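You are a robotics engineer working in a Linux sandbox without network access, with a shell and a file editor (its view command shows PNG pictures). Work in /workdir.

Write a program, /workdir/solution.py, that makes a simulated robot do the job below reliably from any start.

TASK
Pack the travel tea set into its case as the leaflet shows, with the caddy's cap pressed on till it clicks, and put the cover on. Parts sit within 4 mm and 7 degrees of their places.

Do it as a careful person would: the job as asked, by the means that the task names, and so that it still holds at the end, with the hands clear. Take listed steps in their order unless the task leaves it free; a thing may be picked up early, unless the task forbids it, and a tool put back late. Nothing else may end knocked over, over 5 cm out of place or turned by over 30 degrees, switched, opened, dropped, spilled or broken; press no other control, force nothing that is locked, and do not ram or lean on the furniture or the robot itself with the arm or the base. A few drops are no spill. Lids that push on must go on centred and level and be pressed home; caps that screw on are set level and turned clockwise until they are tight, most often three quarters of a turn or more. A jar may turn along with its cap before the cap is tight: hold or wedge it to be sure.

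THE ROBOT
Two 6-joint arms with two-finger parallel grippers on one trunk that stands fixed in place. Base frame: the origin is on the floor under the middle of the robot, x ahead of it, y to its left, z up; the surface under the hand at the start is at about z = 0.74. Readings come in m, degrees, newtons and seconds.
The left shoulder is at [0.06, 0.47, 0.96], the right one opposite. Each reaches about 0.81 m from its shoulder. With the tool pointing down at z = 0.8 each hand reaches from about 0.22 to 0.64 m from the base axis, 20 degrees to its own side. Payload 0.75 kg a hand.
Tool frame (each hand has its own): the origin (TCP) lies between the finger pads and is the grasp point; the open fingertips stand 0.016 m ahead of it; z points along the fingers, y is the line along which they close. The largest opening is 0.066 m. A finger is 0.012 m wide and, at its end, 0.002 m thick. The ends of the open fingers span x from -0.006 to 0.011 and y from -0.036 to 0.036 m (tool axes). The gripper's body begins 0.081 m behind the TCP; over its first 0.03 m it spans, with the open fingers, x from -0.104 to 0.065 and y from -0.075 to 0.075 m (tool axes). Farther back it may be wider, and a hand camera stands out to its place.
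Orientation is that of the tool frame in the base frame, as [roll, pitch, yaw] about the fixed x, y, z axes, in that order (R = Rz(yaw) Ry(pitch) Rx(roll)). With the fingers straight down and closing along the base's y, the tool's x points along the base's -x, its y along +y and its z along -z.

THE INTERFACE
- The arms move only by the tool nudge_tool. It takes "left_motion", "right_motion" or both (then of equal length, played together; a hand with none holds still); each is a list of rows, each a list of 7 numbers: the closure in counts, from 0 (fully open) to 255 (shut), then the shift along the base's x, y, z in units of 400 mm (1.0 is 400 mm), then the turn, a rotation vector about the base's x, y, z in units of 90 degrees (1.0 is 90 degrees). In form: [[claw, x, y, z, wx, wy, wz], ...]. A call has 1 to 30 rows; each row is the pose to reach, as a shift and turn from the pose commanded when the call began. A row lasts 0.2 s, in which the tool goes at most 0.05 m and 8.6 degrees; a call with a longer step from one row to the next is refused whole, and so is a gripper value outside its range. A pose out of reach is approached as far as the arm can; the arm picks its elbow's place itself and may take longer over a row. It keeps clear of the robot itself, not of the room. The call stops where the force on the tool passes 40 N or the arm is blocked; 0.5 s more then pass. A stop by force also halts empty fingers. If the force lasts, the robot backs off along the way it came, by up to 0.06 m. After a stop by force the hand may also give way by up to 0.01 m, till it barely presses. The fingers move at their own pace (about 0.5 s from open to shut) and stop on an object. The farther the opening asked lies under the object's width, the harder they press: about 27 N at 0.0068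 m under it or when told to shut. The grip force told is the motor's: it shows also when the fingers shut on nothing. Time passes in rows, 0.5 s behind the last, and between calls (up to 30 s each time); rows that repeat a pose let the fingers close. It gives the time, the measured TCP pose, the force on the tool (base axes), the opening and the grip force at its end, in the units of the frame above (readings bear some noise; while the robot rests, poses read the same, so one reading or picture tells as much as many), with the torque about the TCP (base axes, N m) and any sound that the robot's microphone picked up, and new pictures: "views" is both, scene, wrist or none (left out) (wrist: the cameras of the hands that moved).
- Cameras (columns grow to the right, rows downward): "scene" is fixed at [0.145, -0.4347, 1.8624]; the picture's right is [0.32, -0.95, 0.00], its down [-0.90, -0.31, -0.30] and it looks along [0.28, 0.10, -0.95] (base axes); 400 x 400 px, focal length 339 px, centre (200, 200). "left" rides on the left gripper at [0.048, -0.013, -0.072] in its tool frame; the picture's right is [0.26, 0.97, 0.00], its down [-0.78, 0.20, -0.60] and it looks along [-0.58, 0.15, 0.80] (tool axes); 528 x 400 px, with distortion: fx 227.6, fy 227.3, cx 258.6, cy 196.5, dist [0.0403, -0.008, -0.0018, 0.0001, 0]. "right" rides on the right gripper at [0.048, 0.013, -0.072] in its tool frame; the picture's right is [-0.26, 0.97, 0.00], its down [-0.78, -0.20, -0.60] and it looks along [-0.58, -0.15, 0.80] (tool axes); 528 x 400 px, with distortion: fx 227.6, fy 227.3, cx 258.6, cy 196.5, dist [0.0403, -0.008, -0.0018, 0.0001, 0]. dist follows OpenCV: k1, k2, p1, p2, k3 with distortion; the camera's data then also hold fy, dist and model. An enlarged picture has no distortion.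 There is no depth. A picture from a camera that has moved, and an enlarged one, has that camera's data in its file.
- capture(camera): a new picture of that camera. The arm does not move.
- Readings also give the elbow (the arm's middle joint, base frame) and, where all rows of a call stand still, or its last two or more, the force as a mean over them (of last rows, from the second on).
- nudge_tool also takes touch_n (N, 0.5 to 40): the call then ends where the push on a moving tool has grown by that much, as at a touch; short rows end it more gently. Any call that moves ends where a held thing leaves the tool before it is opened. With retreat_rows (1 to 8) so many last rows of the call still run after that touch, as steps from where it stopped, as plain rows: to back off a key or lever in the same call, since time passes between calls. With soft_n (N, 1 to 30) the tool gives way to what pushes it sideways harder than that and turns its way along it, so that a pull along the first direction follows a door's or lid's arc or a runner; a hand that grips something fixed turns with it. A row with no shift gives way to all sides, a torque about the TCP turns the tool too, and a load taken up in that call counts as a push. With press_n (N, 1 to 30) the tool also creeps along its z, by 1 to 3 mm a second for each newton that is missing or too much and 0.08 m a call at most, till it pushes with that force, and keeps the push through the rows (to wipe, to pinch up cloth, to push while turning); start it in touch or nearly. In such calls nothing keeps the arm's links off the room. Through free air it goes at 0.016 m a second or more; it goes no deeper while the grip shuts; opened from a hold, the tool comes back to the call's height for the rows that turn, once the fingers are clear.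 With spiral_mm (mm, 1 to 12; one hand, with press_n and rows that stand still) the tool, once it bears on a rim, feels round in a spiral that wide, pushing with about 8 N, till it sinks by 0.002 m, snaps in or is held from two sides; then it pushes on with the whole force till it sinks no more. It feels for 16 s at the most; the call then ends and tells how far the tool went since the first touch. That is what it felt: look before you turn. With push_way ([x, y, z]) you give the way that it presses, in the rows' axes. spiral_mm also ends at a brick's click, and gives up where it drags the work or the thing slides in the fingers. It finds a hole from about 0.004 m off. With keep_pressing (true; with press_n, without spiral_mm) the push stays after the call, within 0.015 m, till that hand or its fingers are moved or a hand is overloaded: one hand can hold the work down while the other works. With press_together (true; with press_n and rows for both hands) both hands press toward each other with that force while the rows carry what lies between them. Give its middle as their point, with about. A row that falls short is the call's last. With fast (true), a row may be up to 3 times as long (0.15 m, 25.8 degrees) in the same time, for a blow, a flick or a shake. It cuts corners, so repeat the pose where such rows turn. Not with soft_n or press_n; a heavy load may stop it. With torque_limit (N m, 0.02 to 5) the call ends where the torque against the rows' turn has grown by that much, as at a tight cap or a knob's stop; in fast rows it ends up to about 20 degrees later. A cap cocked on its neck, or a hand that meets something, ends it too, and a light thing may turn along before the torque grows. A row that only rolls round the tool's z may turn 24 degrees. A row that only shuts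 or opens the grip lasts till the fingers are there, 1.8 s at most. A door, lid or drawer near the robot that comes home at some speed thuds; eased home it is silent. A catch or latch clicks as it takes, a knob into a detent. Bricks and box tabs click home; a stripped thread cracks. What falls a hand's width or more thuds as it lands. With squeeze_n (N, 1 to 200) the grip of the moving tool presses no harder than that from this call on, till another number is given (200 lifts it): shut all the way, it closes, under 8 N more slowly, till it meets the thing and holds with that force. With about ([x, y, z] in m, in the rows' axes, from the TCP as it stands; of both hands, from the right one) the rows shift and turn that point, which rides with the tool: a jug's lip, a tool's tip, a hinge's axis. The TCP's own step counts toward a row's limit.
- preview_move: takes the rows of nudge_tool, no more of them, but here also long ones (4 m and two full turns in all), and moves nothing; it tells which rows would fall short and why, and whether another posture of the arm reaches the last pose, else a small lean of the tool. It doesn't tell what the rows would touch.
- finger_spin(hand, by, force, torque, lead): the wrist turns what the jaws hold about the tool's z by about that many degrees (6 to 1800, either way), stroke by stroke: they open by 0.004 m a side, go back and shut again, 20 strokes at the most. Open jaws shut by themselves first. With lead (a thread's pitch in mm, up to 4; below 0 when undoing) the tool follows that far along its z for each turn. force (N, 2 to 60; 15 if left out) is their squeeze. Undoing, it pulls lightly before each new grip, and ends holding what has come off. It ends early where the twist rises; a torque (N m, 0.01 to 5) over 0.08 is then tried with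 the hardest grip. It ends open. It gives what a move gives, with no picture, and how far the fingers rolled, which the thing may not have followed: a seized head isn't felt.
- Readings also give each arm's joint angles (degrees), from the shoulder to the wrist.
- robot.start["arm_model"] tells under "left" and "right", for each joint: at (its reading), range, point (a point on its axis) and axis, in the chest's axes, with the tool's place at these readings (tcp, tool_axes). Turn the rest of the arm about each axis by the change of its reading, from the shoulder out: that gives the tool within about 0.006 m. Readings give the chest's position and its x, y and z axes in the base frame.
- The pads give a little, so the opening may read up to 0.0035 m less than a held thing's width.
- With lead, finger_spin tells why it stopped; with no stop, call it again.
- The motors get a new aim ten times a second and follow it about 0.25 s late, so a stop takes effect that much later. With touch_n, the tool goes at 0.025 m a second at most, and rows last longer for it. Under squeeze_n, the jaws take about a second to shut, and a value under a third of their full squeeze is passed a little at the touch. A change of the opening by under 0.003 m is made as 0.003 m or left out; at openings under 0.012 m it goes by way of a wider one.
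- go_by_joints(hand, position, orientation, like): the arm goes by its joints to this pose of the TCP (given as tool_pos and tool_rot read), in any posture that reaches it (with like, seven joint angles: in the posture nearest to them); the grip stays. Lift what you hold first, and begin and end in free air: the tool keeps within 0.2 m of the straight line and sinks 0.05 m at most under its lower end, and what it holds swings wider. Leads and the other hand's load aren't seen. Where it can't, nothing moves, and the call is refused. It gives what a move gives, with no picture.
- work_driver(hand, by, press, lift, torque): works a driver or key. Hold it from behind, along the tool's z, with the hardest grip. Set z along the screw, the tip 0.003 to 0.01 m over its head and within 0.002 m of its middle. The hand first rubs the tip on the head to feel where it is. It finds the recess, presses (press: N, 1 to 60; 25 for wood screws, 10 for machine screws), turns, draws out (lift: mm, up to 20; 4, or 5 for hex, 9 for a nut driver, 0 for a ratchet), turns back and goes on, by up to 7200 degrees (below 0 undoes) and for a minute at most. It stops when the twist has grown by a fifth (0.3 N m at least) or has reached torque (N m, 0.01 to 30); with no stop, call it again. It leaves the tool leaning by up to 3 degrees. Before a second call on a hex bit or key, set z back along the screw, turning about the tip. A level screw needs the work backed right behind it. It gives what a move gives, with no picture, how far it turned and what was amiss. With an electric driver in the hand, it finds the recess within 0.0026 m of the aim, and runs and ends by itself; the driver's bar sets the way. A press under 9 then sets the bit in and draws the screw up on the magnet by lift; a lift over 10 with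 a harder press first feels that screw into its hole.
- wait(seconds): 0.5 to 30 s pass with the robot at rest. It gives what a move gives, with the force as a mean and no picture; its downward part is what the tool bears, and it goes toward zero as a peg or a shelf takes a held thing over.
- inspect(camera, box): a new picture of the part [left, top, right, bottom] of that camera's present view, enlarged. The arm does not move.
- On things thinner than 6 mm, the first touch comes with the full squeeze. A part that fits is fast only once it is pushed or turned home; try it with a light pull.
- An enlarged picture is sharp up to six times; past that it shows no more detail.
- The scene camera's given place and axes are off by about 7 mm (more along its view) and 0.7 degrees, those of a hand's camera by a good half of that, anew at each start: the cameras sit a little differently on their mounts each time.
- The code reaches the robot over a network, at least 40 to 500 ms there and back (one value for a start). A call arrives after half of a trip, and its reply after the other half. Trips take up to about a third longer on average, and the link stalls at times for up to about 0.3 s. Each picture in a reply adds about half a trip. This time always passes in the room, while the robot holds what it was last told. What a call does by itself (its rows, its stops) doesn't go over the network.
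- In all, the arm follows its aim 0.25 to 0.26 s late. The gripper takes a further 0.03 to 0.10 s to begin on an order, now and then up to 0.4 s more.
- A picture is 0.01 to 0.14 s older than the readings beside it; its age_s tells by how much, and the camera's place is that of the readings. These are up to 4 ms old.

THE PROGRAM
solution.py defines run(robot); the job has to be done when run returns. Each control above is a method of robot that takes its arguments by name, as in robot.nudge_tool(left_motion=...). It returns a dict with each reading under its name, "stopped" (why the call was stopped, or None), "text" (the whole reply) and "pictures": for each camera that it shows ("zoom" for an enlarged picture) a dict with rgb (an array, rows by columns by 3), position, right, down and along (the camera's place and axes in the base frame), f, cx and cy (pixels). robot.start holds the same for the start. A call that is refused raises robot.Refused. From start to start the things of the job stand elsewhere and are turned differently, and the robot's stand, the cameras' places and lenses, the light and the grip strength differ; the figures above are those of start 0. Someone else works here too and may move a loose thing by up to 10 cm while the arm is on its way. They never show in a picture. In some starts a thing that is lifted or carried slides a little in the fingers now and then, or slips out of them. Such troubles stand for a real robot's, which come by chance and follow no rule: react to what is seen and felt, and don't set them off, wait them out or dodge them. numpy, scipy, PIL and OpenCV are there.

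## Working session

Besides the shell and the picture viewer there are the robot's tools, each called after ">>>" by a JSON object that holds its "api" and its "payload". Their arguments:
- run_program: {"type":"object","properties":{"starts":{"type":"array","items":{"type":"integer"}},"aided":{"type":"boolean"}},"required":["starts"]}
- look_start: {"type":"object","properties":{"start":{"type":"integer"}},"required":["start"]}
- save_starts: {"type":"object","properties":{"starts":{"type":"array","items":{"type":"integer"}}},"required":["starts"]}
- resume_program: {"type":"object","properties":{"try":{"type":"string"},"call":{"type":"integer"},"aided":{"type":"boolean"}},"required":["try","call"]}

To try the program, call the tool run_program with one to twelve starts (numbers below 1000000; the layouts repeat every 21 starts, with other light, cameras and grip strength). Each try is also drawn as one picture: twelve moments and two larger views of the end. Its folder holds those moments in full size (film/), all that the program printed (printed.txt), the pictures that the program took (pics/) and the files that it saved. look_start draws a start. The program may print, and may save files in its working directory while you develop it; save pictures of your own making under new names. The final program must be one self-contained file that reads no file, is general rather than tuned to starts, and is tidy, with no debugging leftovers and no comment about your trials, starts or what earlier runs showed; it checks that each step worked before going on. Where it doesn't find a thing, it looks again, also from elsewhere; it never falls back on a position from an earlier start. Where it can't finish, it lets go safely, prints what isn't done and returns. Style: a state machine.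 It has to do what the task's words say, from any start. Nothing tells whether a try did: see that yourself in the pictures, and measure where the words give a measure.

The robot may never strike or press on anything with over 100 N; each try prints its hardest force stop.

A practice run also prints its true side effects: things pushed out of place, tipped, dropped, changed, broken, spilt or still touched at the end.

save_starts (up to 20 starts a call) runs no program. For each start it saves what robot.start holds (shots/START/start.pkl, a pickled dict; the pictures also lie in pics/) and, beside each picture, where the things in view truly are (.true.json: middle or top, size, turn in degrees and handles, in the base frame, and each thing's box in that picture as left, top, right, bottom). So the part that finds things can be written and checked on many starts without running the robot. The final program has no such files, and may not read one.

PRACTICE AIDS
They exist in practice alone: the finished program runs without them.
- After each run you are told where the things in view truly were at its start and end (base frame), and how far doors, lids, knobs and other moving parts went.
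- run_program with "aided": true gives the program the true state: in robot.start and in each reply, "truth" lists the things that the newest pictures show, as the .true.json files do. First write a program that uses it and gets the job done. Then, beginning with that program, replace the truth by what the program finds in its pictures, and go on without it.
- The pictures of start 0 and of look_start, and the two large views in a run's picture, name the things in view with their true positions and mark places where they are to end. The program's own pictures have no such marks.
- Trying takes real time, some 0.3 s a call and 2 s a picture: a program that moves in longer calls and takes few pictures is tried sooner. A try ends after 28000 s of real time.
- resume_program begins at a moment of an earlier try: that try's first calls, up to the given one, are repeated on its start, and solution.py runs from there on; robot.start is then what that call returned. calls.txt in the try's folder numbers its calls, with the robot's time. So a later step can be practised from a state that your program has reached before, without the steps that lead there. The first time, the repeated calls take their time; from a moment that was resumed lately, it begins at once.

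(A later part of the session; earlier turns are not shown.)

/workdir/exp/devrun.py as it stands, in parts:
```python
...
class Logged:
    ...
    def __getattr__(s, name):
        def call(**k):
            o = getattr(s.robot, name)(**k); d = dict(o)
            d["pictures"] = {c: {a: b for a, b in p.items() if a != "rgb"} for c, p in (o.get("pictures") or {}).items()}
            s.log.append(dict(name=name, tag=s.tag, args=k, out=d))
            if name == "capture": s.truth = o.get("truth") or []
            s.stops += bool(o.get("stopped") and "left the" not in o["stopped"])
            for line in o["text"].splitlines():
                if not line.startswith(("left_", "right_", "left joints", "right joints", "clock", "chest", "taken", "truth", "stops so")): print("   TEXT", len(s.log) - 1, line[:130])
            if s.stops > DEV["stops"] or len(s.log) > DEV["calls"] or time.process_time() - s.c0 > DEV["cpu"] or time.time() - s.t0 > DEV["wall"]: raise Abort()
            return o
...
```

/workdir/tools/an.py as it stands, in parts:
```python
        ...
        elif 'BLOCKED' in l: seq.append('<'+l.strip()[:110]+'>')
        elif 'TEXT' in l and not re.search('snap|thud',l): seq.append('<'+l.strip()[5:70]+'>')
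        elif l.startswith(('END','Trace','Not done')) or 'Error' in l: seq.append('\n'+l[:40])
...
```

>>> {"api": "run_program", "payload": {"starts": [200,201,202,203,204,205,206,207,208,209,210,211], "aided": true}}

```text
start 200: the program ran to its end; ended at 1175 s after 629 calls; force stops 0; side effects: none; picture: runs/028_start200/film.png
truly, at the start (base frame, m): fitted tea case middle [0.524, -0.156, 0.753], turned -88.0 degrees; clay brewing pot middle [0.675, 0.198, 0.763], turned -104.0 degrees; sharing pitcher middle [0.638, 0.277, 0.774], turned -85.0 degrees; sealed travel caddy middle [0.58, 0.078, 0.779], turned -90.0 degrees; tasting cup middle [0.411, 0.087, 0.765], turned -85.0 degrees; tasting cup middle [0.42, 0.262, 0.765], turned -90.0 degrees; tasting cup middle [0.307, 0.012, 0.76], turned -14.0 degrees; tasting cup middle [0.42, 0.17, 0.765], turned -90.0 degrees; steel infuser middle [0.49, 0.071, 0.766], turned 167.0 degrees; clay pot lid middle [0.5, 0.262, 0.761], turned -90.0 degrees; bamboo tea scoop middle [0.303, 0.237, 0.755], turned -46.0 degrees; bamboo case cover middle [0.483, -0.489, 0.8], turned -98.0 degrees; travel caddy cap middle [0.5, 0.17, 0.756], turned -90.0 degrees; tea ware board middle [0.46, 0.17, 0.744], turned -90.0 degrees; checked towel middle [0.394, 0.5, 0.762], its own corners [[0.302, 0.599, 0.771], [0.302, 0.393, 0.774], [0.489, 0.406, 0.746], [0.5, 0.617, 0.746]], 36% lying open; bamboo washing basket middle [0.5, 0.5, 0.777], turned -90.0 degrees
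truly, at the end (base frame, m): fitted tea case middle [0.524, -0.156, 0.753], turned -88.0 degrees; clay brewing pot middle [0.569, -0.067, 0.773], turned -138.0 degrees; sealed travel caddy middle [0.575, -0.246, 0.781], turned -152.0 degrees; tasting cup middle [0.496, -0.054, 0.767], turned -102.0 degrees; tasting cup middle [0.5, -0.123, 0.767], turned -143.0 degrees; tasting cup middle [0.5, -0.19, 0.767], turned -130.0 degrees; tasting cup middle [0.504, -0.259, 0.767], turned -138.0 degrees; clay pot lid middle [0.569, -0.066, 0.813], turned -153.0 degrees; bamboo tea scoop middle [0.452, -0.159, 0.768], turned -88.0 degrees; bamboo case cover middle [0.523, -0.157, 0.81], turned -88.0 degrees; travel caddy cap middle [0.575, -0.246, 0.81], turned -155.0 degrees; checked towel middle [0.394, 0.5, 0.762], its own corners [[0.302, 0.599, 0.771], [0.302, 0.393, 0.774], [0.489, 0.406, 0.746], [0.5, 0.617, 0.746]], 36% lying open; bamboo washing basket middle [0.5, 0.5, 0.777], turned -90.0 degrees
627 finish cover w=27.8 f=[-0.2  0.1 -5.8]
END calls=630 t=1175 cpu=115 wall=1282 left: [] {}

start 201: the program ran to its end; ended at 1193 s after 663 calls; force stops 0; side effects: none; picture: runs/028_start201/film.png
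truly, at the start (base frame, m): fitted tea case middle [0.502, -0.188, 0.753], turned -80.0 degrees; clay brewing pot middle [0.677, 0.17, 0.763], turned -9.0 degrees; sharing pitcher middle [0.567, 0.306, 0.778], turned 4.0 degrees; sealed travel caddy middle [0.67, 0.294, 0.771], turned 111.0 degrees; tasting cup middle [0.388, 0.087, 0.765], turned 179.0 degrees; tasting cup middle [0.482, 0.251, 0.765], turned -7.0 degrees; tasting cup middle [0.274, 0.043, 0.76], turned 64.0 degrees; tasting cup middle [0.393, 0.17, 0.765], turned 177.0 degrees; steel infuser middle [0.501, 0.079, 0.766], turned -89.0 degrees; clay pot lid middle [0.573, 0.229, 0.761], turned 91.0 degrees; bamboo tea scoop middle [0.341, 0.177, 0.755], turned -86.0 degrees; bamboo case cover middle [0.435, -0.522, 0.8], turned -151.0 degrees; travel caddy cap middle [0.519, 0.152, 0.756], turned -126.0 degrees; tea ware board middle [0.46, 0.17, 0.744], turned -89.0 degrees; travel tea set leaflet middle [0.763, -0.146, 0.873], turned -90.0 degrees
truly, at the end (base frame, m): fitted tea case middle [0.502, -0.188, 0.753], turned -80.0 degrees; clay brewing pot middle [0.535, -0.093, 0.773], turned -83.0 degrees; sharing pitcher middle [0.55, -0.185, 0.78], turned -17.0 degrees; sealed travel caddy middle [0.565, -0.271, 0.781], turned -4.0 degrees; tasting cup middle [0.462, -0.091, 0.767], turned 163.0 degrees; tasting cup middle [0.473, -0.159, 0.767], turned -63.0 degrees; tasting cup middle [0.485, -0.225, 0.767], turned -27.0 degrees; tasting cup middle [0.497, -0.292, 0.767], turned 151.0 degrees; steel infuser middle [0.534, -0.094, 0.788], turned -115.0 degrees; clay pot lid middle [0.533, -0.094, 0.813], turned 27.0 degrees; bamboo tea scoop middle [0.434, -0.2, 0.768], turned -80.0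 degrees; bamboo case cover middle [0.503, -0.188, 0.81], turned -80.0 degrees; travel caddy cap middle [0.565, -0.271, 0.81], turned -169.0 degrees; checked towel middle [0.394, 0.5, 0.762], its own corners [[0.302, 0.599, 0.771], [0.302, 0.393, 0.774], [0.489, 0.406, 0.746], [0.5, 0.617, 0.746]], 36% lying open; bamboo washing basket middle [0.5, 0.5, 0.777], turned -90.0 degrees
661 finish cover w=27.7 f=[-0.1 -0.3 -5. ]
END calls=664 t=1193 cpu=130 wall=1286 left: [] {'lid': 3}

start 202: the program ran to its end; ended at 1170 s after 665 calls; force stops 0; side effects: none; picture: runs/028_start202/film.png
truly, at the start (base frame, m): fitted tea case middle [0.407, -0.239, 0.753], turned -178.0 degrees; clay brewing pot middle [0.673, 0.257, 0.763], turned 155.0 degrees; sharing pitcher middle [0.596, 0.166, 0.778], turned -80.0 degrees; sealed travel caddy middle [0.539, 0.098, 0.779], turned 0.0 degrees; tasting cup middle [0.283, 0.181, 0.761], turned 93.0 degrees; tasting cup middle [0.405, 0.224, 0.765], turned 121.0 degrees; tasting cup middle [0.453, 0.068, 0.765], turned -125.0 degrees; tasting cup middle [0.397, 0.148, 0.765], turned 26.0 degrees; steel infuser middle [0.671, 0.124, 0.758], turned -94.0 degrees; clay pot lid middle [0.5, 0.262, 0.761], turned -90.0 degrees; bamboo tea scoop middle [0.34, 0.22, 0.755], turned -90.0 degrees; bamboo case cover middle [0.454, -0.545, 0.8], turned 140.0 degrees; travel caddy cap middle [0.498, 0.191, 0.756], turned 1.0 degrees; tea ware board middle [0.46, 0.17, 0.744], turned -90.0 degrees
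truly, at the end (base frame, m): fitted tea case middle [0.407, -0.239, 0.753], turned -178.0 degrees; clay brewing pot middle [0.496, -0.282, 0.773], turned 82.0 degrees; sharing pitcher middle [0.404, -0.285, 0.78], turned -129.0 degrees; tasting cup middle [0.508, -0.211, 0.767], turned -44.0 degrees; tasting cup middle [0.439, -0.214, 0.767], turned 84.0 degrees; tasting cup middle [0.373, -0.215, 0.767], turned -97.0 degrees; steel infuser middle [0.498, -0.282, 0.788], turned 155.0 degrees; clay pot lid middle [0.497, -0.282, 0.813], turned -163.0 degrees; bamboo tea scoop middle [0.405, -0.168, 0.768], turned 2.0 degrees; bamboo case cover middle [0.408, -0.239, 0.81], turned -178.0 degrees; checked towel middle [0.394, 0.5, 0.762], its own corners [[0.302, 0.599, 0.771], [0.302, 0.393, 0.774], [0.489, 0.406, 0.746], [0.5, 0.617, 0.746]], 36% lying open; bamboo washing basket middle [0.5, 0.5, 0.777], turned -90.0 degrees
663 finish cover w=27.7 f=[-1.  -0.8 -5.3]
END calls=666 t=1170 cpu=97 wall=1239 left: [] {}

start 203: the program ran to its end; ended at 1138 s after 618 calls; force stops 0; side effects: none; picture: runs/028_start203/film.png
truly, at the start (base frame, m): fitted tea case middle [0.462, -0.147, 0.753], turned -167.0 degrees; clay brewing pot middle [0.625, 0.172, 0.769], turned 120.0 degrees; sharing pitcher middle [0.597, 0.264, 0.778], turned -53.0 degrees; sealed travel caddy middle [0.579, 0.069, 0.779], turned -87.0 degrees; tasting cup middle [0.419, 0.062, 0.765], turned -87.0 degrees; tasting cup middle [0.411, 0.245, 0.765], turned -87.0 degrees; tasting cup middle [0.274, 0.046, 0.76], turned -88.0 degrees; tasting cup middle [0.425, 0.169, 0.765], turned -5.0 degrees; steel infuser middle [0.499, 0.065, 0.766], turned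 -87.0 degrees; clay pot lid middle [0.491, 0.249, 0.761], turned -87.0 degrees; bamboo tea scoop middle [0.333, 0.2, 0.755], turned -87.0 degrees; bamboo case cover middle [0.523, -0.518, 0.8], turned -162.0 degrees; travel caddy cap middle [0.495, 0.157, 0.756], turned -87.0 degrees; tea ware board middle [0.455, 0.155, 0.744], turned -87.0 degrees
truly, at the end (base frame, m): fitted tea case middle [0.462, -0.147, 0.753], turned -167.0 degrees; clay brewing pot middle [0.56, -0.174, 0.773], turned 13.0 degrees; sharing pitcher middle [0.468, -0.193, 0.78], turned -68.0 degrees; tasting cup middle [0.557, -0.1, 0.767], turned -113.0 degrees; tasting cup middle [0.489, -0.115, 0.767], turned -109.0 degrees; tasting cup middle [0.424, -0.132, 0.767], turned -3.0 degrees; steel infuser middle [0.56, -0.173, 0.788], turned -29.0 degrees; clay pot lid middle [0.56, -0.172, 0.813], turned 164.0 degrees; bamboo tea scoop middle [0.446, -0.075, 0.768], turned 13.0 degrees; bamboo case cover middle [0.462, -0.146, 0.81], turned -167.0 degrees; checked towel middle [0.394, 0.5, 0.762], its own corners [[0.302, 0.599, 0.771], [0.302, 0.393, 0.774], [0.489, 0.406, 0.746], [0.5, 0.617, 0.746]], 36% lying open; bamboo washing basket middle [0.5, 0.5, 0.777], turned -90.0 degrees
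616 finish cover w=27.7 f=[-0.1 -1.1 -5.8]
END calls=619 t=1138 cpu=123 wall=1306 left: [] {'blocked': 1, ('retry', 'infuser'): 1}

start 204: the program ran to its end; ended at 1090 s after 596 calls; force stops 0; side effects: none; picture: runs/028_start204/film.png
truly, at the start (base frame, m): fitted tea case middle [0.491, -0.148, 0.753], turned -85.0 degrees; clay brewing pot middle [0.677, 0.278, 0.763], turned -23.0 degrees; sharing pitcher middle [0.58, 0.262, 0.778], turned -90.0 degrees; sealed travel caddy middle [0.654, 0.199, 0.771], turned 0.0 degrees; tasting cup middle [0.42, 0.078, 0.765], turned -90.0 degrees; tasting cup middle [0.389, 0.245, 0.765], turned -173.0 degrees; tasting cup middle [0.347, 0.06, 0.765], turned 132.0 degrees; tasting cup middle [0.465, 0.175, 0.765], turned 50.0 degrees; steel infuser middle [0.5, 0.078, 0.766], turned -90.0 degrees; clay pot lid middle [0.5, 0.262, 0.761], turned -90.0 degrees; bamboo tea scoop middle [0.308, 0.245, 0.755], turned 108.0 degrees; bamboo case cover middle [0.498, -0.524, 0.8], turned -95.0 degrees; travel caddy cap middle [0.574, 0.141, 0.756], turned -177.0 degrees; tea ware board middle [0.46, 0.17, 0.744], turned -90.0 degrees; checked towel middle [0.394, 0.5, 0.762], its own corners [[0.302, 0.599, 0.771], [0.302, 0.393, 0.774], [0.489, 0.406, 0.746], [0.5, 0.617, 0.746]], 36% lying open; bamboo washing basket middle [0.5, 0.5, 0.777], turned -90.0 degrees
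truly, at the end (base frame, m): fitted tea case middle [0.491, -0.148, 0.753], turned -85.0 degrees; clay brewing pot middle [0.532, -0.057, 0.773], turned -90.0 degrees; sharing pitcher middle [0.539, -0.147, 0.78], turned -133.0 degrees; sealed travel caddy middle [0.546, -0.234, 0.781], turned -77.0 degrees; tasting cup middle [0.464, -0.116, 0.767], turned 150.0 degrees; tasting cup middle [0.471, -0.183, 0.767], turned 111.0 degrees; tasting cup middle [0.476, -0.251, 0.767], turned -5.0 degrees; steel infuser middle [0.531, -0.056, 0.788], turned -105.0 degrees; clay pot lid middle [0.531, -0.055, 0.813], turned -173.0 degrees; bamboo tea scoop middle [0.419, -0.154, 0.768], turned 95.0 degrees; bamboo case cover middle [0.491, -0.147, 0.81], turned 95.0 degrees; travel caddy cap middle [0.546, -0.234, 0.81], turned 101.0 degrees; checked towel middle [0.394, 0.5, 0.762], its own corners [[0.302, 0.599, 0.771], [0.302, 0.393, 0.774], [0.489, 0.406, 0.746], [0.5, 0.617, 0.746]], 36% lying open; bamboo washing basket middle [0.5, 0.5, 0.777], turned -90.0 degrees
594 finish cover w=27.7 f=[ 0.1  1.4 -4.8]
END calls=597 t=1090 cpu=101 wall=1200 left: [] {('retry', 'scoop'): 1}

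start 205: the program ran to its end; ended at 962 s after 562 calls; force stops 0; side effects: none; picture: runs/028_start205/film.png
truly, at the start (base frame, m): fitted tea case middle [0.479, -0.276, 0.753], turned -99.0 degrees; clay brewing pot middle [0.659, 0.071, 0.763], turned -121.0 degrees; sharing pitcher middle [0.609, 0.176, 0.778], turned 135.0 degrees; sealed travel caddy middle [0.58, -0.022, 0.779], turned -90.0 degrees; tasting cup middle [0.409, -0.05, 0.765], turned -49.0 degrees; tasting cup middle [0.42, 0.162, 0.765], turned -90.0 degrees; tasting cup middle [0.322, -0.066, 0.765], turned -151.0 degrees; tasting cup middle [0.393, 0.089, 0.765], turned -130.0 degrees; steel infuser middle [0.5, -0.022, 0.766], turned -90.0 degrees; clay pot lid middle [0.5, 0.162, 0.761], turned -90.0 degrees; bamboo tea scoop middle [0.282, 0.071, 0.749], turned 83.0 degrees; bamboo case cover middle [0.514, -0.625, 0.8], turned -165.0 degrees; travel caddy cap middle [0.5, 0.07, 0.756], turned -90.0 degrees; tea ware board middle [0.46, 0.07, 0.744], turned -90.0 degrees; travel tea set leaflet middle [0.738, -0.258, 0.873], turned -90.0 degrees; checked towel middle [0.394, 0.4, 0.762], its own corners [[0.302, 0.499, 0.771], [0.302, 0.293, 0.774], [0.489, 0.306, 0.746], [0.5, 0.517, 0.746]], 36% lying open
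truly, at the end (base frame, m): fitted tea case middle [0.479, -0.276, 0.753], turned -99.0 degrees; clay brewing pot middle [0.539, -0.196, 0.773], turned 165.0 degrees; sharing pitcher middle [0.525, -0.288, 0.78], turned 102.0 degrees; sealed travel caddy middle [0.512, -0.374, 0.781], turned -40.0 degrees; tasting cup middle [0.472, -0.171, 0.767], turned -69.0 degrees; tasting cup middle [0.462, -0.239, 0.767], turned -133.0 degrees; steel infuser middle [0.54, -0.196, 0.788], turned -94.0 degrees; clay pot lid middle [0.54, -0.196, 0.813], turned -150.0 degrees; bamboo case cover middle [0.479, -0.275, 0.81], turned -99.0 degrees; travel caddy cap middle [0.512, -0.374, 0.81], turned -160.0 degrees; checked towel middle [0.394, 0.4, 0.762], its own corners [[0.302, 0.499, 0.771], [0.302, 0.293, 0.774], [0.489, 0.306, 0.746], [0.5, 0.517, 0.746]], 36% lying open
   TEXT 562 head pan, tilt: [-13.8, 49.3]
END calls=563 t=962 cpu=104 wall=1101 left: [] {}

start 206: the program ran to its end; ended at 1081 s after 635 calls; force stops 0; side effects: none; picture: runs/028_start206/film.png
truly, at the start (base frame, m): fitted tea case middle [0.518, -0.242, 0.753], turned -97.0 degrees; clay brewing pot middle [0.551, 0.294, 0.771], turned -180.0 degrees; sharing pitcher middle [0.641, 0.295, 0.774], turned 148.0 degrees; sealed travel caddy middle [0.678, 0.164, 0.771], turned -124.0 degrees; tasting cup middle [0.327, 0.131, 0.765], turned 159.0 degrees; tasting cup middle [0.393, 0.247, 0.765], turned -98.0 degrees; tasting cup middle [0.349, 0.009, 0.757], turned 10.0 degrees; tasting cup middle [0.569, 0.163, 0.765], turned 46.0 degrees; steel infuser middle [0.5, 0.078, 0.766], turned -90.0 degrees; clay pot lid middle [0.476, 0.251, 0.761], turned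 -171.0 degrees; bamboo tea scoop middle [0.317, 0.236, 0.755], turned -78.0 degrees; bamboo case cover middle [0.491, -0.534, 0.8], turned -7.0 degrees; travel caddy cap middle [0.447, 0.158, 0.756], turned 171.0 degrees; tea ware board middle [0.46, 0.17, 0.744], turned -90.0 degrees
truly, at the end (base frame, m): fitted tea case middle [0.518, -0.242, 0.753], turned -97.0 degrees; sharing pitcher middle [0.565, -0.252, 0.78], turned -1.0 degrees; sealed travel caddy middle [0.554, -0.339, 0.781], turned 164.0 degrees; tasting cup middle [0.508, -0.137, 0.767], turned 117.0 degrees; tasting cup middle [0.5, -0.205, 0.767], turned -144.0 degrees; tasting cup middle [0.491, -0.273, 0.767], turned -31.0 degrees; tasting cup middle [0.482, -0.34, 0.767], turned -7.0 degrees; clay pot lid middle [0.577, -0.16, 0.813], turned 120.0 degrees; bamboo tea scoop middle [0.449, -0.233, 0.768], turned -97.0 degrees; bamboo case cover middle [0.518, -0.242, 0.81], turned 83.0 degrees; travel caddy cap middle [0.554, -0.339, 0.81], turned 69.0 degrees; checked towel middle [0.394, 0.5, 0.762], its own corners [[0.302, 0.599, 0.771], [0.302, 0.393, 0.774], [0.489, 0.406, 0.746], [0.5, 0.617, 0.746]], 36% lying open; bamboo washing basket middle [0.5, 0.5, 0.777], turned -90.0 degrees
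633 finish cover w=27.7 f=[ 7.7  4.6 -2.6]
END calls=636 t=1080 cpu=102 wall=1197 left: [] {}

start 207: the program ran to its end; ended at 1071 s after 581 calls; force stops 0; side effects: none; picture: runs/028_start207/film.png
truly, at the start (base frame, m): fitted tea case middle [0.49, -0.145, 0.753], turned -90.0 degrees; clay brewing pot middle [0.58, 0.17, 0.771], turned -90.0 degrees; sharing pitcher middle [0.635, 0.265, 0.775], turned -158.0 degrees; sealed travel caddy middle [0.672, 0.162, 0.771], turned 58.0 degrees; tasting cup middle [0.324, -0.004, 0.757], turned 51.0 degrees; tasting cup middle [0.42, 0.262, 0.765], turned -90.0 degrees; tasting cup middle [0.387, 0.076, 0.765], turned 16.0 degrees; tasting cup middle [0.397, 0.174, 0.765], turned 107.0 degrees; steel infuser middle [0.492, 0.092, 0.766], turned 120.0 degrees; clay pot lid middle [0.497, 0.245, 0.761], turned 28.0 degrees; bamboo tea scoop middle [0.303, 0.199, 0.755], turned 42.0 degrees; bamboo case cover middle [0.456, -0.489, 0.8], turned -47.0 degrees; travel caddy cap middle [0.5, 0.17, 0.756], turned -90.0 degrees; tea ware board middle [0.46, 0.17, 0.744], turned -90.0 degrees
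truly, at the end (base frame, m): fitted tea case middle [0.49, -0.145, 0.753], turned -90.0 degrees; clay brewing pot middle [0.538, -0.057, 0.773], turned -36.0 degrees; sharing pitcher middle [0.536, -0.15, 0.78], turned 127.0 degrees; sealed travel caddy middle [0.538, -0.236, 0.781], turned -12.0 degrees; tasting cup middle [0.466, -0.111, 0.767], turned -141.0 degrees; tasting cup middle [0.467, -0.178, 0.767], turned -7.0 degrees; tasting cup middle [0.466, -0.247, 0.767], turned 77.0 degrees; steel infuser middle [0.537, -0.057, 0.788], turned 84.0 degrees; clay pot lid middle [0.536, -0.057, 0.813], turned -38.0 degrees; bamboo tea scoop middle [0.419, -0.145, 0.768], turned -90.0 degrees; bamboo case cover middle [0.49, -0.146, 0.81], turned 90.0 degrees; travel caddy cap middle [0.538, -0.236, 0.81], turned -140.0 degrees; checked towel middle [0.394, 0.5, 0.762], its own corners [[0.302, 0.599, 0.771], [0.302, 0.393, 0.774], [0.489, 0.406, 0.746], [0.5, 0.617, 0.746]], 36% lying open; bamboo washing basket middle [0.5, 0.5, 0.777], turned -90.0 degrees
579 finish cover w=27.9 f=[ 1.  -0.5 -5.4]
END calls=582 t=1070 cpu=104 wall=1164 left: [] {('search', 'black cup'): 2}

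start 208: the program ran to its end; ended at 1208 s after 634 calls; force stops 0; side effects: none; picture: runs/028_start208/film.png
truly, at the start (base frame, m): fitted tea case middle [0.473, -0.21, 0.753], turned -85.0 degrees; clay brewing pot middle [0.67, 0.235, 0.763], turned 29.0 degrees; sharing pitcher middle [0.583, 0.3, 0.778], turned 4.0 degrees; sealed travel caddy middle [0.675, 0.13, 0.771], turned 142.0 degrees; tasting cup middle [0.386, 0.091, 0.765], turned -125.0 degrees; tasting cup middle [0.42, 0.262, 0.765], turned -90.0 degrees; tasting cup middle [0.328, 0.01, 0.757], turned 70.0 degrees; tasting cup middle [0.427, 0.181, 0.765], turned 57.0 degrees; steel infuser middle [0.5, 0.078, 0.766], turned -90.0 degrees; clay pot lid middle [0.5, 0.262, 0.761], turned -90.0 degrees; bamboo tea scoop middle [0.289, 0.191, 0.752], turned -103.0 degrees; bamboo case cover middle [0.527, -0.551, 0.8], turned 16.0 degrees; travel caddy cap middle [0.506, 0.152, 0.756], turned 131.0 degrees; tea ware board middle [0.46, 0.17, 0.744], turned -90.0 degrees; checked towel middle [0.394, 0.5, 0.762], its own corners [[0.302, 0.599, 0.771], [0.302, 0.393, 0.774], [0.489, 0.406, 0.746], [0.5, 0.617, 0.746]], 36% lying open; bamboo washing basket middle [0.5, 0.5, 0.777], turned -90.0 degrees
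truly, at the end (base frame, m): fitted tea case middle [0.473, -0.21, 0.753], turned -85.0 degrees; clay brewing pot middle [0.511, -0.117, 0.773], turned -2.0 degrees; sharing pitcher middle [0.519, -0.21, 0.78], turned -25.0 degrees; sealed travel caddy middle [0.53, -0.296, 0.781], turned 28.0 degrees; tasting cup middle [0.439, -0.109, 0.767], turned -141.0 degrees; tasting cup middle [0.446, -0.178, 0.767], turned -135.0 degrees; tasting cup middle [0.452, -0.246, 0.767], turned 34.0 degrees; tasting cup middle [0.459, -0.312, 0.767], turned 36.0 degrees; clay pot lid middle [0.512, -0.115, 0.813], turned -117.0 degrees; bamboo tea scoop middle [0.402, -0.215, 0.768], turned 95.0 degrees; bamboo case cover middle [0.473, -0.209, 0.81], turned 95.0 degrees; travel caddy cap middle [0.53, -0.296, 0.81], turned 105.0 degrees; checked towel middle [0.394, 0.5, 0.762], its own corners [[0.302, 0.599, 0.771], [0.302, 0.393, 0.774], [0.489, 0.406, 0.746], [0.5, 0.617, 0.746]], 36% lying open; bamboo washing basket middle [0.5, 0.5, 0.777], turned -90.0 degrees
632 finish cover w=27.7 f=[ 0.  -1.2 -5.3]
END calls=635 t=1208 cpu=110 wall=1292 left: [] {'black cup': 3}

start 209: the program ran to its end; ended at 1190 s after 613 calls; force stops 0; side effects: none; picture: runs/028_start209/film.png
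truly, at the start (base frame, m): fitted tea case middle [0.499, -0.145, 0.753], turned -91.0 degrees; clay brewing pot middle [0.576, 0.074, 0.771], turned -100.0 degrees; sharing pitcher middle [0.591, 0.279, 0.778], turned -20.0 degrees; sealed travel caddy middle [0.677, 0.197, 0.771], turned -111.0 degrees; tasting cup middle [0.42, 0.078, 0.765], turned -90.0 degrees; tasting cup middle [0.42, 0.262, 0.765], turned -90.0 degrees; tasting cup middle [0.298, 0.015, 0.761], turned -68.0 degrees; tasting cup middle [0.42, 0.17, 0.765], turned -90.0 degrees; steel infuser middle [0.579, 0.191, 0.766], turned -144.0 degrees; clay pot lid middle [0.5, 0.262, 0.761], turned -90.0 degrees; bamboo tea scoop middle [0.317, 0.202, 0.755], turned 38.0 degrees; bamboo case cover middle [0.483, -0.548, 0.8], turned -139.0 degrees; travel caddy cap middle [0.5, 0.17, 0.756], turned -90.0 degrees; tea ware board middle [0.46, 0.17, 0.744], turned -90.0 degrees; checked towel middle [0.394, 0.5, 0.762], its own corners [[0.302, 0.599, 0.771], [0.302, 0.393, 0.774], [0.489, 0.406, 0.746], [0.5, 0.617, 0.746]], 36% lying open; bamboo washing basket middle [0.5, 0.5, 0.777], turned -90.0 degrees
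truly, at the end (base frame, m): fitted tea case middle [0.499, -0.145, 0.753], turned -91.0 degrees; clay brewing pot middle [0.547, -0.057, 0.773], turned -127.0 degrees; sharing pitcher middle [0.546, -0.15, 0.78], turned -85.0 degrees; sealed travel caddy middle [0.544, -0.237, 0.781], turned -180.0 degrees; tasting cup middle [0.477, -0.041, 0.767], turned -98.0 degrees; tasting cup middle [0.476, -0.11, 0.767], turned -143.0 degrees; tasting cup middle [0.474, -0.179, 0.767], turned -128.0 degrees; tasting cup middle [0.473, -0.246, 0.767], turned -129.0 degrees; steel infuser middle [0.547, -0.057, 0.788], turned -169.0 degrees; clay pot lid middle [0.547, -0.058, 0.813], turned -158.0 degrees; bamboo tea scoop middle [0.427, -0.144, 0.768], turned -91.0 degrees; bamboo case cover middle [0.499, -0.144, 0.81], turned -91.0 degrees; travel caddy cap middle [0.544, -0.237, 0.81], turned 176.0 degrees; checked towel middle [0.394, 0.5, 0.762], its own corners [[0.302, 0.599, 0.771], [0.302, 0.393, 0.774], [0.489, 0.406, 0.746], [0.5, 0.617, 0.746]], 36% lying open; bamboo washing basket middle [0.5, 0.5, 0.777], turned -90.0 degrees
611 finish cover w=27.6 f=[ 0.2 -0.3 -5.2]
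END calls=614 t=1190 cpu=108 wall=1230 left: [] {}

start 210: the program ran to its end; ended at 745 s after 457 calls; force stops 0; side effects: none; picture: runs/028_start210/film.png
truly, at the start (base frame, m): fitted tea case middle [0.482, -0.362, 0.753], turned -105.0 degrees; clay brewing pot middle [0.676, 0.064, 0.763], turned 24.0 degrees; sharing pitcher middle [0.581, 0.1, 0.778], turned -126.0 degrees; sealed travel caddy middle [0.598, -0.131, 0.779], turned 46.0 degrees; tasting cup middle [0.433, -0.103, 0.765], turned 92.0 degrees; tasting cup middle [0.42, 0.062, 0.765], turned -90.0 degrees; tasting cup middle [0.313, -0.139, 0.765], turned -67.0 degrees; tasting cup middle [0.42, -0.03, 0.765], turned -90.0 degrees; steel infuser middle [0.5, -0.122, 0.766], turned -90.0 degrees; clay pot lid middle [0.5, 0.062, 0.761], turned -90.0 degrees; bamboo tea scoop middle [0.323, 0.012, 0.755], turned -25.0 degrees; bamboo case cover middle [0.473, -0.697, 0.8], turned 178.0 degrees; travel caddy cap middle [0.497, -0.012, 0.756], turned -4.0 degrees; tea ware board middle [0.46, -0.03, 0.744], turned -90.0 degrees; checked towel middle [0.394, 0.3, 0.762], its own corners [[0.302, 0.399, 0.771], [0.302, 0.193, 0.774], [0.489, 0.206, 0.746], [0.5, 0.417, 0.746]], 36% lying open; travel tea set leaflet middle [0.767, -0.347, 0.873], turned -89.0 degrees
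truly, at the end (base frame, m): fitted tea case middle [0.481, -0.362, 0.753], turned -105.0 degrees; clay brewing pot middle [0.549, -0.288, 0.773], turned 5.0 degrees; steel infuser middle [0.549, -0.288, 0.788], turned -102.0 degrees; bamboo case cover middle [0.482, -0.361, 0.81], turned -105.0 degrees; travel caddy cap middle [0.504, -0.463, 0.81], turned -67.0 degrees
455 finish cover w=27.5 f=[-0.3 -0.7 -5.6]
END calls=458 t=745 cpu=88 wall=891 left: [] {}

start 211: the program ran to its end; ended at 1253 s after 686 calls; force stops 0; side effects: none; picture: runs/028_start211/film.png
truly, at the start (base frame, m): fitted tea case middle [0.495, -0.158, 0.753], turned -91.0 degrees; clay brewing pot middle [0.678, 0.139, 0.763], turned 75.0 degrees; sharing pitcher middle [0.58, 0.262, 0.778], turned -90.0 degrees; sealed travel caddy middle [0.675, 0.254, 0.771], turned 175.0 degrees; tasting cup middle [0.348, 0.188, 0.765], turned 116.0 degrees; tasting cup middle [0.42, 0.262, 0.765], turned -90.0 degrees; tasting cup middle [0.343, 0.006, 0.76], turned -150.0 degrees; tasting cup middle [0.499, 0.198, 0.765], turned -89.0 degrees; steel infuser middle [0.5, 0.078, 0.766], turned -90.0 degrees; clay pot lid middle [0.5, 0.262, 0.761], turned -90.0 degrees; bamboo tea scoop middle [0.314, 0.113, 0.755], turned 13.0 degrees; bamboo case cover middle [0.44, -0.528, 0.8], turned -120.0 degrees; travel caddy cap middle [0.564, 0.177, 0.756], turned 79.0 degrees; tea ware board middle [0.46, 0.17, 0.744], turned -90.0 degrees; checked towel middle [0.394, 0.5, 0.762], its own corners [[0.302, 0.599, 0.771], [0.302, 0.393, 0.774], [0.489, 0.406, 0.746], [0.5, 0.617, 0.746]], 36% lying open; bamboo washing basket middle [0.5, 0.5, 0.777], turned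 -90.0 degrees
truly, at the end (base frame, m): fitted tea case middle [0.495, -0.158, 0.753], turned -91.0 degrees; clay brewing pot middle [0.544, -0.071, 0.773], turned 67.0 degrees; sharing pitcher middle [0.542, -0.163, 0.78], turned -157.0 degrees; sealed travel caddy middle [0.542, -0.25, 0.781], turned 111.0 degrees; tasting cup middle [0.473, -0.054, 0.767], turned 119.0 degrees; tasting cup middle [0.472, -0.123, 0.767], turned -142.0 degrees; tasting cup middle [0.472, -0.191, 0.767], turned 86.0 degrees; tasting cup middle [0.47, -0.259, 0.767], turned -161.0 degrees; steel infuser middle [0.544, -0.069, 0.788], turned -96.0 degrees; clay pot lid middle [0.545, -0.068, 0.813], turned -153.0 degrees; bamboo tea scoop middle [0.422, -0.157, 0.768], turned 89.0 degrees; bamboo case cover middle [0.495, -0.157, 0.81], turned -91.0 degrees; travel caddy cap middle [0.542, -0.25, 0.81], turned -51.0 degrees; checked towel middle [0.394, 0.5, 0.762], its own corners [[0.302, 0.599, 0.771], [0.302, 0.393, 0.774], [0.489, 0.406, 0.746], [0.5, 0.617, 0.746]], 36% lying open; bamboo washing basket middle [0.5, 0.5, 0.777], turned -90.0 degrees
684 finish cover w=27.8 f=[ 1.3 -0.8 -4.4]
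END calls=687 t=1253 cpu=167 wall=1339 left: [] {'caddy': 4, 'blocked': 1, ('search', 'caddy'): 2}
```

```bash
cd /workdir/tools && python an.py 028 | cut -c1-900; python fin.py 028 2>&1 | cut -c1-260
```

```text
##### 028_start200
survey@0 | scoop Lt Rs | white cup Rs | green cup Rs | blue cup Lt Rs | black cup Lt Rs | caddy Lt Rs | pitcher Lt Rs | pot Lt Rs | cap Lt Rs | infuser Rs | lid Lt Rs | cover Rs finish@627 
END calls=630 t=1175 cpu=115 wall=1282 l
##### 028_start201
survey@0 | scoop Lt Rs | green cup Rs | blue cup Lt Rs | black cup Lt Rs | white cup Rs(8) | pitcher Lt Rs | caddy Lt Rs | pot Lt Rs | cap Lt Rs | infuser Rs | lid Lt Rs Rs | cover Rs finish@661 
END calls=664 t=1193 cpu=130 wall=1286 l
##### 028_start202
survey@0 | scoop Lt Rs | white cup Rs | black cup Lt Rs | blue cup Lt Rs | green cup Lt Rs | caddy Lt Rs | pitcher Lt Rs | pot Lt Rs | cap Lt Rs | infuser Lt Rs | lid Lt Rs | cover Rs finish@663 
END calls=666 t=1170 cpu=97 wall=1239 le
##### 028_start203
survey@0 | scoop Lt Rs | green cup Rs | black cup Ls | blue cup Lt Rs | white cup Ls | pitcher Lt Rs | caddy Lt Rs | pot Lt Rs | cap Lt Rs | infuser Rs <BLOCKED 501 ('out of reach',) ['run', 'run_', 'step', 'insert', 'follow']> recover@501 retry@503 | lid Lt Rs | cover Rs finish@616 
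END calls=619 t=1138 cpu=123 wall=1306 l
##### 028_start204
survey@0 | scoop Lt Rs retry@98 | white cup Rs | green cup Ls | blue cup Lt Rs | black cup Lt Rs | pitcher Lt Rs | caddy Lt Rs | pot Ls | cap Lt Rs | infuser Rs | lid Ls | cover Rs finish@594 
END calls=597 t=1090 cpu=101 wall=1200 l
##### 028_start205
survey@0 <1 head pan, tilt: [-13.8, 49.3]> <2 head pan, tilt: [-13.8, 49.3]> <3 head pan, tilt: [-13.8, 49.3]> <5 head pan, tilt: [-13.8, 49.3]> <7 head pan, tilt: [-13.8, 49.3]> <9 head pan, tilt: [-13.8, 49.3]> <11 head pan, tilt: [-13.8, 49.3]> <13 head pan, tilt: [-13.8, 49.3]> <15 head pan, tilt: [-13.8, 49.3]> <17 head pan, tilt: [-13.8, 49.3]> <19 head pan, tilt: [-13.8, 49.3]> <21 head pan, tilt: [-13.8, 49.3]> <22 head pan, tilt: [-13.8, 49.3]> <23 head pan, tilt: [-13.8, 49.3]> <25 head pan, tilt: [-13.8, 49.3]> <27 head pan, tilt: [-13.8, 49.3]> <29 head pan, tilt: [-13.8, 49.3]> <31 head pan, tilt: [-13.8, 49.3]> <33 head pan, tilt: [-13.8, 49.3]> <35 head pan, tilt: [-13.8, 49.3]> <37 head pan, tilt: [-13.8, 49.3]> | scoop Lt(11) <39 head pan, tilt: [-13.8, 49.3]> <40 head pan, tilt: [-13.8, 49.3]> <41 head pan, tilt: [-13.8, 49.3]> <42 head pan, tilt: [-13.8, 49.3]> <43 hea
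END calls=563 t=962 cpu=104 wall=1101 le
##### 028_start206
survey@0 | scoop Lt Rs | white cup Rs | green cup Rs | blue cup Lt Rs | black cup Lt Rs | pot Lt Rs | pitcher Lt Rs | caddy Lt Rs | cap Lt Rs | infuser Rs | lid Lt Rs | cover Rs finish@633 
END calls=636 t=1080 cpu=102 wall=1197 l
##### 028_start207
survey@0 | scoop Lt Rs | green cup Rs | white cup Rs | black cup Lt [lost black cup @159] search@159 Rs | blue cup Lt Rs | pitcher Lt Rs | pot Ls | caddy Lt Rs | cap Lt Rs | infuser Rs | lid Lt Rs | cover Rs finish@579 
END calls=582 t=1070 cpu=104 wall=1164 l
##### 028_start208
survey@0 | scoop Lt Rs | white cup Rs | green cup Rs | blue cup Lt Rs | black cup Lt [lost black cup @222] Rs Rs | pitcher Lt Rs | pot Lt Rs | caddy Lt Rs | cap Lt Rs | infuser Rs | lid Lt Rs | cover Rs finish@632 
END calls=635 t=1208 cpu=110 wall=1292 l
##### 028_start209
survey@0 | scoop Lt Rs | white cup Rs | green cup Rs [lost green cup @127] Ls | blue cup Lt Rs | black cup Lt Rs | pitcher Lt Rs | caddy Lt Rs | pot Ls | cap Lt Rs | infuser Lt Rs | lid Lt Rs | cover Rs finish@611 
END calls=614 t=1190 cpu=108 wall=1230 l
##### 028_start210
survey@0 | scoop Rs | white cup Rs | black cup Rs | green cup Rs | blue cup Rs | caddy Rs | pitcher Lt Rs | pot Lt(22) Rs | cap Rs | infuser Rs | lid Rs | cover Rs [lost cover @423] Rs finish@455 
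END calls=458 t=745 cpu=88 wall=891 left
##### 028_start211
survey@0 | scoop Rs | green cup Ls Rs | white cup Rs | blue cup Lt Rs | black cup Lt Rs | pitcher Lt Rs | caddy Lt Rs <366 stopped in row 7 (right hand): the held thing left the tool; > <BLOCKED 366 ('stopped in row 7 (right hand): the held thing left the tool; the commanded pos ['carry', 'carry'> recover@366 search@367 [lost caddy @370] search@374 Lt(13) Rs | pot Ls | cap Lt Rs | infuser Rs | lid Lt Rs | cover Rs finish@684 
END calls=687 t=1253 cpu=167 wall=1339 l
tart200  sco 0.7 gre 1.1 blu 1.0 whi 1.6 bla 0.3 pot 1.2 pit 1.2 cad 0.9 cap 0.9 inf 1.0(2.2) lid 1.2(1.0) cov 1.4 case moved 0
tart201  sco 2.4 gre 1.3 blu 0.5 whi 0.8 bla 0.9 pot 2.0 pit 0.9 cad 0.9 cap 0.9 inf 1.3(1.4) lid 0.8(2.2) cov 1.0 case moved 0
tart202  sco 0.7 gre 0.7 blu 1.1 whi 1.6 bla 0.8 pot 1.1 pit 1.2 cad 0.4 cap 0.4 inf 1.7(2.0) lid 1.0(1.0) cov 1.0 case moved 0
tart203  sco 2.3 gre 1.3 blu 1.4 whi 0.7 bla 1.1 pot 2.0 pit 1.0 cad 1.5 cap 1.5 inf 1.7(1.0) lid 2.0(2.0) cov 1.0 case moved 0
tart204  sco 0.8 gre 0.8 blu 0.4 whi 1.2 bla 0.7 pot 2.0 pit 2.0 cad 1.6 cap 1.6 inf 0.9(1.4) lid 1.5(2.2) cov 1.0 case moved 0
tart205  sco 1.8 gre 0.8 blu 1.2 whi 1.2 bla 0.5 pot 0.5 pit 0.5 cad 1.0 cap 1.0 inf 0.9(1.0) lid 0.9(1.0) cov 1.0 case moved 0
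tart206  sco 2.0 gre 1.5 blu 1.5 whi 0.8 bla 0.3 pot 2.1 pit 1.2 cad 0.6 cap 0.6 inf 2.1(0.0) lid 1.7(1.0) cov 0.0 case moved 0
tart207  sco 0.5 gre 1.3 blu 0.2 whi 1.3 bla 0.2 pot 1.0 pit 1.0 cad 1.4 cap 1.4 inf 0.0(1.0) lid 1.0(2.0) cov 1.0 case moved 0
tart208  sco 1.3 gre 2.0 blu 0.4 whi 0.3 bla 1.9 pot 1.7 pit 1.5 cad 2.7 cap 2.7 inf 2.5(1.0) lid 3.2(2.2) cov 1.0 case moved 0
tart209  sco 0.6 gre 1.6 blu 0.6 whi 0.7 bla 0.7 pot 1.0 pit 0.8 cad 0.9 cap 0.9 inf 1.0(0.0) lid 0.6(1.0) cov 1.0 case moved 0
tart210  sco 1.1 gre 0.5 blu 1.3 whi 1.3 bla 0.9 pot 1.2 pit 1.1 cad 1.4 cap 1.4 inf 1.2(0.0) lid 0.2(1.0) cov 1.4 case moved 1
tart211  sco 1.5 gre 1.6 blu 0.6 whi 1.5 bla 0.8 pot 0.5 pit 0.8 cad 1.8 cap 1.8 inf 1.9(2.0) lid 3.2(3.2) cov 1.0 case moved 0
```

```bash
cd /workdir/tools && sed -i 's/"chest", "taken"/"chest", "head", "taken"/' ../exp/devrun.py && sed -i "s/snap|thud/snap|thud|head pan/" an.py && python an.py 028_start205 | cut -c1-600; cat fin.py; grep -v "head pan" ../runs/028_start211/trace.txt | sed -n '/== caddy/,/== pot/p' | cut -c1-200 | head -70
```

```text
##### 028_start205
survey@0 | scoop Lt(11) Rs | white cup Rs | green cup Rs | black cup Rs | blue cup Lt Rs | pitcher Lt Rs | caddy Rs | pot Lt Rs | cap Lt Rs | infuser Rs | lid Lt Rs | cover Rs finish@560 
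END calls=563 t=962 cpu=104 wall=1101 le
# final placement errors from the truth in an aided run's log:  fin.py 020
from lg import *
Z=dict(scoop=.768,cup=.767,pot=.773,pitcher=.780,caddy=.781,cap=.810,infuser=.788,lid=.813,cover=.810)
def final(d):
    log,_=pickle.load(open(d+'/log.pkl','rb')); last={}; first={}
    for e in log:
        tr=e['out'].get('truth') or []; c=[t for t in tr if t['name']=='fitted tea case']
        if not c: continue
        c=c[0]; first.setdefault('case',c); last['casetruth']=c; C=inv(pose(turn(2,c['yaw']*DEG),np.array(c['centre'])*[1,1,0]))
        for t in tr:
            n=NAMES.get(t['name']); p=apply(C,np.array(t['centre']))
            if t['name']=='tasting cup': n=min((m for m in POCKETS if 'cup' in m),key=lambda m:norm(p[:2]/MM-POCKETS[m][:2])); n=n if norm(p[:2]/MM-POCKETS[n][:2])<20 else None
            if n in SEATS: last[n]=(p,t['tilt'],(t['yaw']-c['yaw']+90)%180-90)
    o=''
    for n in SEATS:
        if n not in last: o+=' %s:?'%n[:3]; continue
        r={'cap':'caddy','infuser':'pot','lid':'pot'}.get(n,n); p,tilt,yaw=last[n]; e=p[:2]/MM-SEATS[r][1][:2]; dz=(p[2]-Z['cup' if 'cup' in n else n])/MM
        o+=' %s %.1f'%(n[:3],norm(e))+('/z%+.0f'%dz if abs(dz)>.9 else '')+('/t%d'%tilt if tilt>1 else '')+('/y%d'%yaw if n in('scoop','cover') and abs(yaw)>1 else '')
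        if n in('infuser','lid'): o+='(%.1f)'%norm((p-last['pot'][0])[:2]/MM)
    return o+' case moved %.0f'%(norm(np.array(first['case']['centre'])-last['casetruth']['centre'])/MM)
if __name__=='__main__':
    for d in sorted(glob.glob(f'/workdir/runs/{sys.argv[1]}*')): print(d[-7:],final(d))
== caddy left cost 2.2 tilt 18/18 [0.31, -0.015, 0.74] t=595 cpu=86 wall=712
   look 332: 2 seen | caddy 0.91 [-0.5  2.4 -0.2] tilt 0/0 
   look 334: 1 seen | caddy 0.90 [-0.4  1.9 -0.2] tilt 0/0 
337 carry caddy w=43.7 f=[ 6.7 -2.8  2.6]
   look 339: 2 seen  | held 0.91 [-0.9  2.   1. ] tilt 0/0 grip [ 0.6  0.1 -0.3  0.2  0.1 -0. ]
341 line_up caddy w=43.7 f=[  6.9 -11.6  -3.6]
   look 342: 4 seen  | held 0.85 [-0.7 -0.   0.2] tilt 1/0 grip [ 1.   0.3 -0.7  0.8 -0.7 -0.1]
   look 344: 3 seen  | held 0.88 [-0.4  0.7  0.1] tilt 1/1 grip [ 0.7  0.1 -0.4  0.3  0.  -0.1]
344 set_down caddy w=43.7 f=[-0.4 -1.5  2.7]
      345 miss [ 0.4  0.1 -0.9] f [-4.5 10.   1.7] gap 5.2
      346 miss [ 1.  -2.   2.2] f [-1.4  4.7  4.3] gap 1.0
346 release caddy w=43.7 f=[-1.4  4.7  4.3]
   look 350: 4 seen | caddy 0.82 [0.3 1.5 0.1] tilt 0/0 
== caddy right cost -0.8 tilt 0/0 seat t=643 cpu=88 wall=749
   look 358: 4 seen | caddy 0.84 [ 0.3  1.2 -0.3] tilt 0/0 
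   look 360: 4 seen | caddy 0.81 [ 0.4  1.1 -0.3] tilt 0/0 
363 carry caddy w=43.7 f=[-0.8 -1.7  3.9]
   look 365: 4 seen  | held 0.83 [ 0.2 -0.  -0.6] tilt 1/0 grip [ 0.7 -0.3  0.8 -0.3 -1.1 -0. ]
   TEXT 366 stopped in row 7 (right hand): the held thing left the tool; the commanded pose is now the measured one
   BLOCKED 366 ('stopped in row 7 (right hand): the held thing left the tool; the commanded pos ['carry', 'carry', 'travel', 'follow', '_send']
366 recover caddy w=0.0 f=[2.5 2.9 0.8]
367 search caddy w=0.0 f=[2.3 2.5 0.4]
   look 370: 1 seen LOST {'caddy'}  
   look 372: 2 seen LOST {'caddy'}  
   look 374: 2 seen LOST {'caddy'}  
374 search caddy w=66.0 f=[-7.7 -5.5 -0.2]
   look 380: 1 seen LOST {'caddy'}  
   look 382: 1 seen LOST {'caddy'}  
   look 384: 2 seen LOST {'caddy'}  
   look 386: 2 seen LOST {'caddy'}  
   look 388: 2 seen LOST {'caddy'}  
   look 390: 2 seen LOST {'caddy'}  
   look 392: 5 seen LOST {'caddy'}  
   look 394: 2 seen LOST {'caddy'}  
   look 396: 2 seen LOST {'caddy'}  
   look 400: 1 seen LOST {'caddy'}  
   look 402: 1 seen LOST {'caddy'}  
   look 404: 2 seen LOST {'caddy'}  
   look 406: 2 seen LOST {'caddy'}  
   look 408: 2 seen LOST {'caddy'}  
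   look 410: 2 seen LOST {'caddy'}  
   look 412: 2 seen LOST {'caddy'}  
   look 414: 1 seen LOST {'caddy'}  
== caddy left cost 13.1 tilt 0/0 [0.431, 0.075, 0.771] t=776 cpu=139 wall=908
   look 421: 3 seen | caddy 0.89 [ 0.   1.6 -1. ] tilt 90/90 
   look 423: 3 seen | caddy 0.88 [-0.2  1.4 -0.9] tilt 90/90 
426 carry caddy w=43.5 f=[ 1.1 -1.7  4.3]
   look 428: 2 seen  | held 0.86 [0.3 1.  0.1] tilt 90/90 grip [ 2.1  0.1  1.4 -0.1  0.7 -0.3]
429 line_up caddy w=43.5 f=[-9.1  9.6 -0.4]
   look 430: 4 seen  | held 0.82 [-0.1  0.7  0.1] tilt 90/90 grip [ 2.1  0.   1.4 -0.2  0.7 -0.4]
   look 432: 4 seen  | held 0.81 [-0.2  0.5  0.1] tilt 90/90 grip [ 2.   0.   1.5 -0.2  0.6 -0.3]
432 set_down caddy w=43.5 f=[ 1.3 -0.4  3.2]
      433 miss [ 0.5 -0.2 -1. ] f [ 0.8 -1.5  2.5] gap -0.4
      434 miss [ 0.7 -0.2  1.1] f [-0.1 -0.7  6.1] gap -0.7
434 release caddy w=43.5 f=[-0.1 -0.7  6.1]
   look 438: 4 seen | caddy 0.85 [-0.4  1.3  0.1] tilt 89/90 
== caddy right cost 5.8 tilt 49/40 seat t=851 cpu=143 wall=960
   look 446: 5 seen | caddy 0.78 [ 0.1  1.1 -0.3] tilt 89/90 
   look 448: 4 seen | caddy 0.78 [-0.   1.3 -0.2] tilt 90/90 
451 carry caddy w=43.5 f=[ -4.4 -13.5   4.7]
   look 453: 6 seen  | held 0.91 [-1.8  1.9 -0.3] tilt 90/90 grip [-1.1  0.1 -0.1 -0.5  1.2 -0.1]
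456 line_up caddy w=43.5 f=[-15.8  -3.6   0. ]
   look 457: 2 seen | case 0.85 [ 0.7  1.8 -0.7] tilt 0/0 yaw 0.4 | held 0.89 [ 1.9  1.2 -2.4] tilt 1/0 grip [ 0.3  0.2 -1.5  0.2  1.1 -0. ]
   look 459: 2 seen | case 0.85 [ 0.6  1.6 -0.7] tilt 0/0 yaw 0.4 | held 0.92 [ 1.5  1.4 -0.3] tilt 1/1 grip [-1.2  0.   0.2  0.2  1.7 -0. ]
   look 461: 2 seen | case 0.85 [ 0.6  1.6 -0.7] tilt 0/0 yaw 0.4 | held 0.92 [ 1.7  1.7 -0.3] tilt 1/1 grip [-1.2  0.1 -0.1 -0.2  0.9 -0.1]
461 insert caddy w=43.5 f=[-16.5  -3.3   3.2]
      462 miss [-1.1  0.7 -2.6] f [19.6  4.6 -6.1] gap 17.2
      463 miss [-1.4  0.3 -1.3] f [18.7  3.4 -6.3] gap 18.4
      464 miss [ 0.6 -0.   0.7] f [-1.9  0.5 -5.3] gap 20.2
      465 miss [-0.4 -0.4  0.2] f [0.8 0.2 2.6] gap 9.2
```

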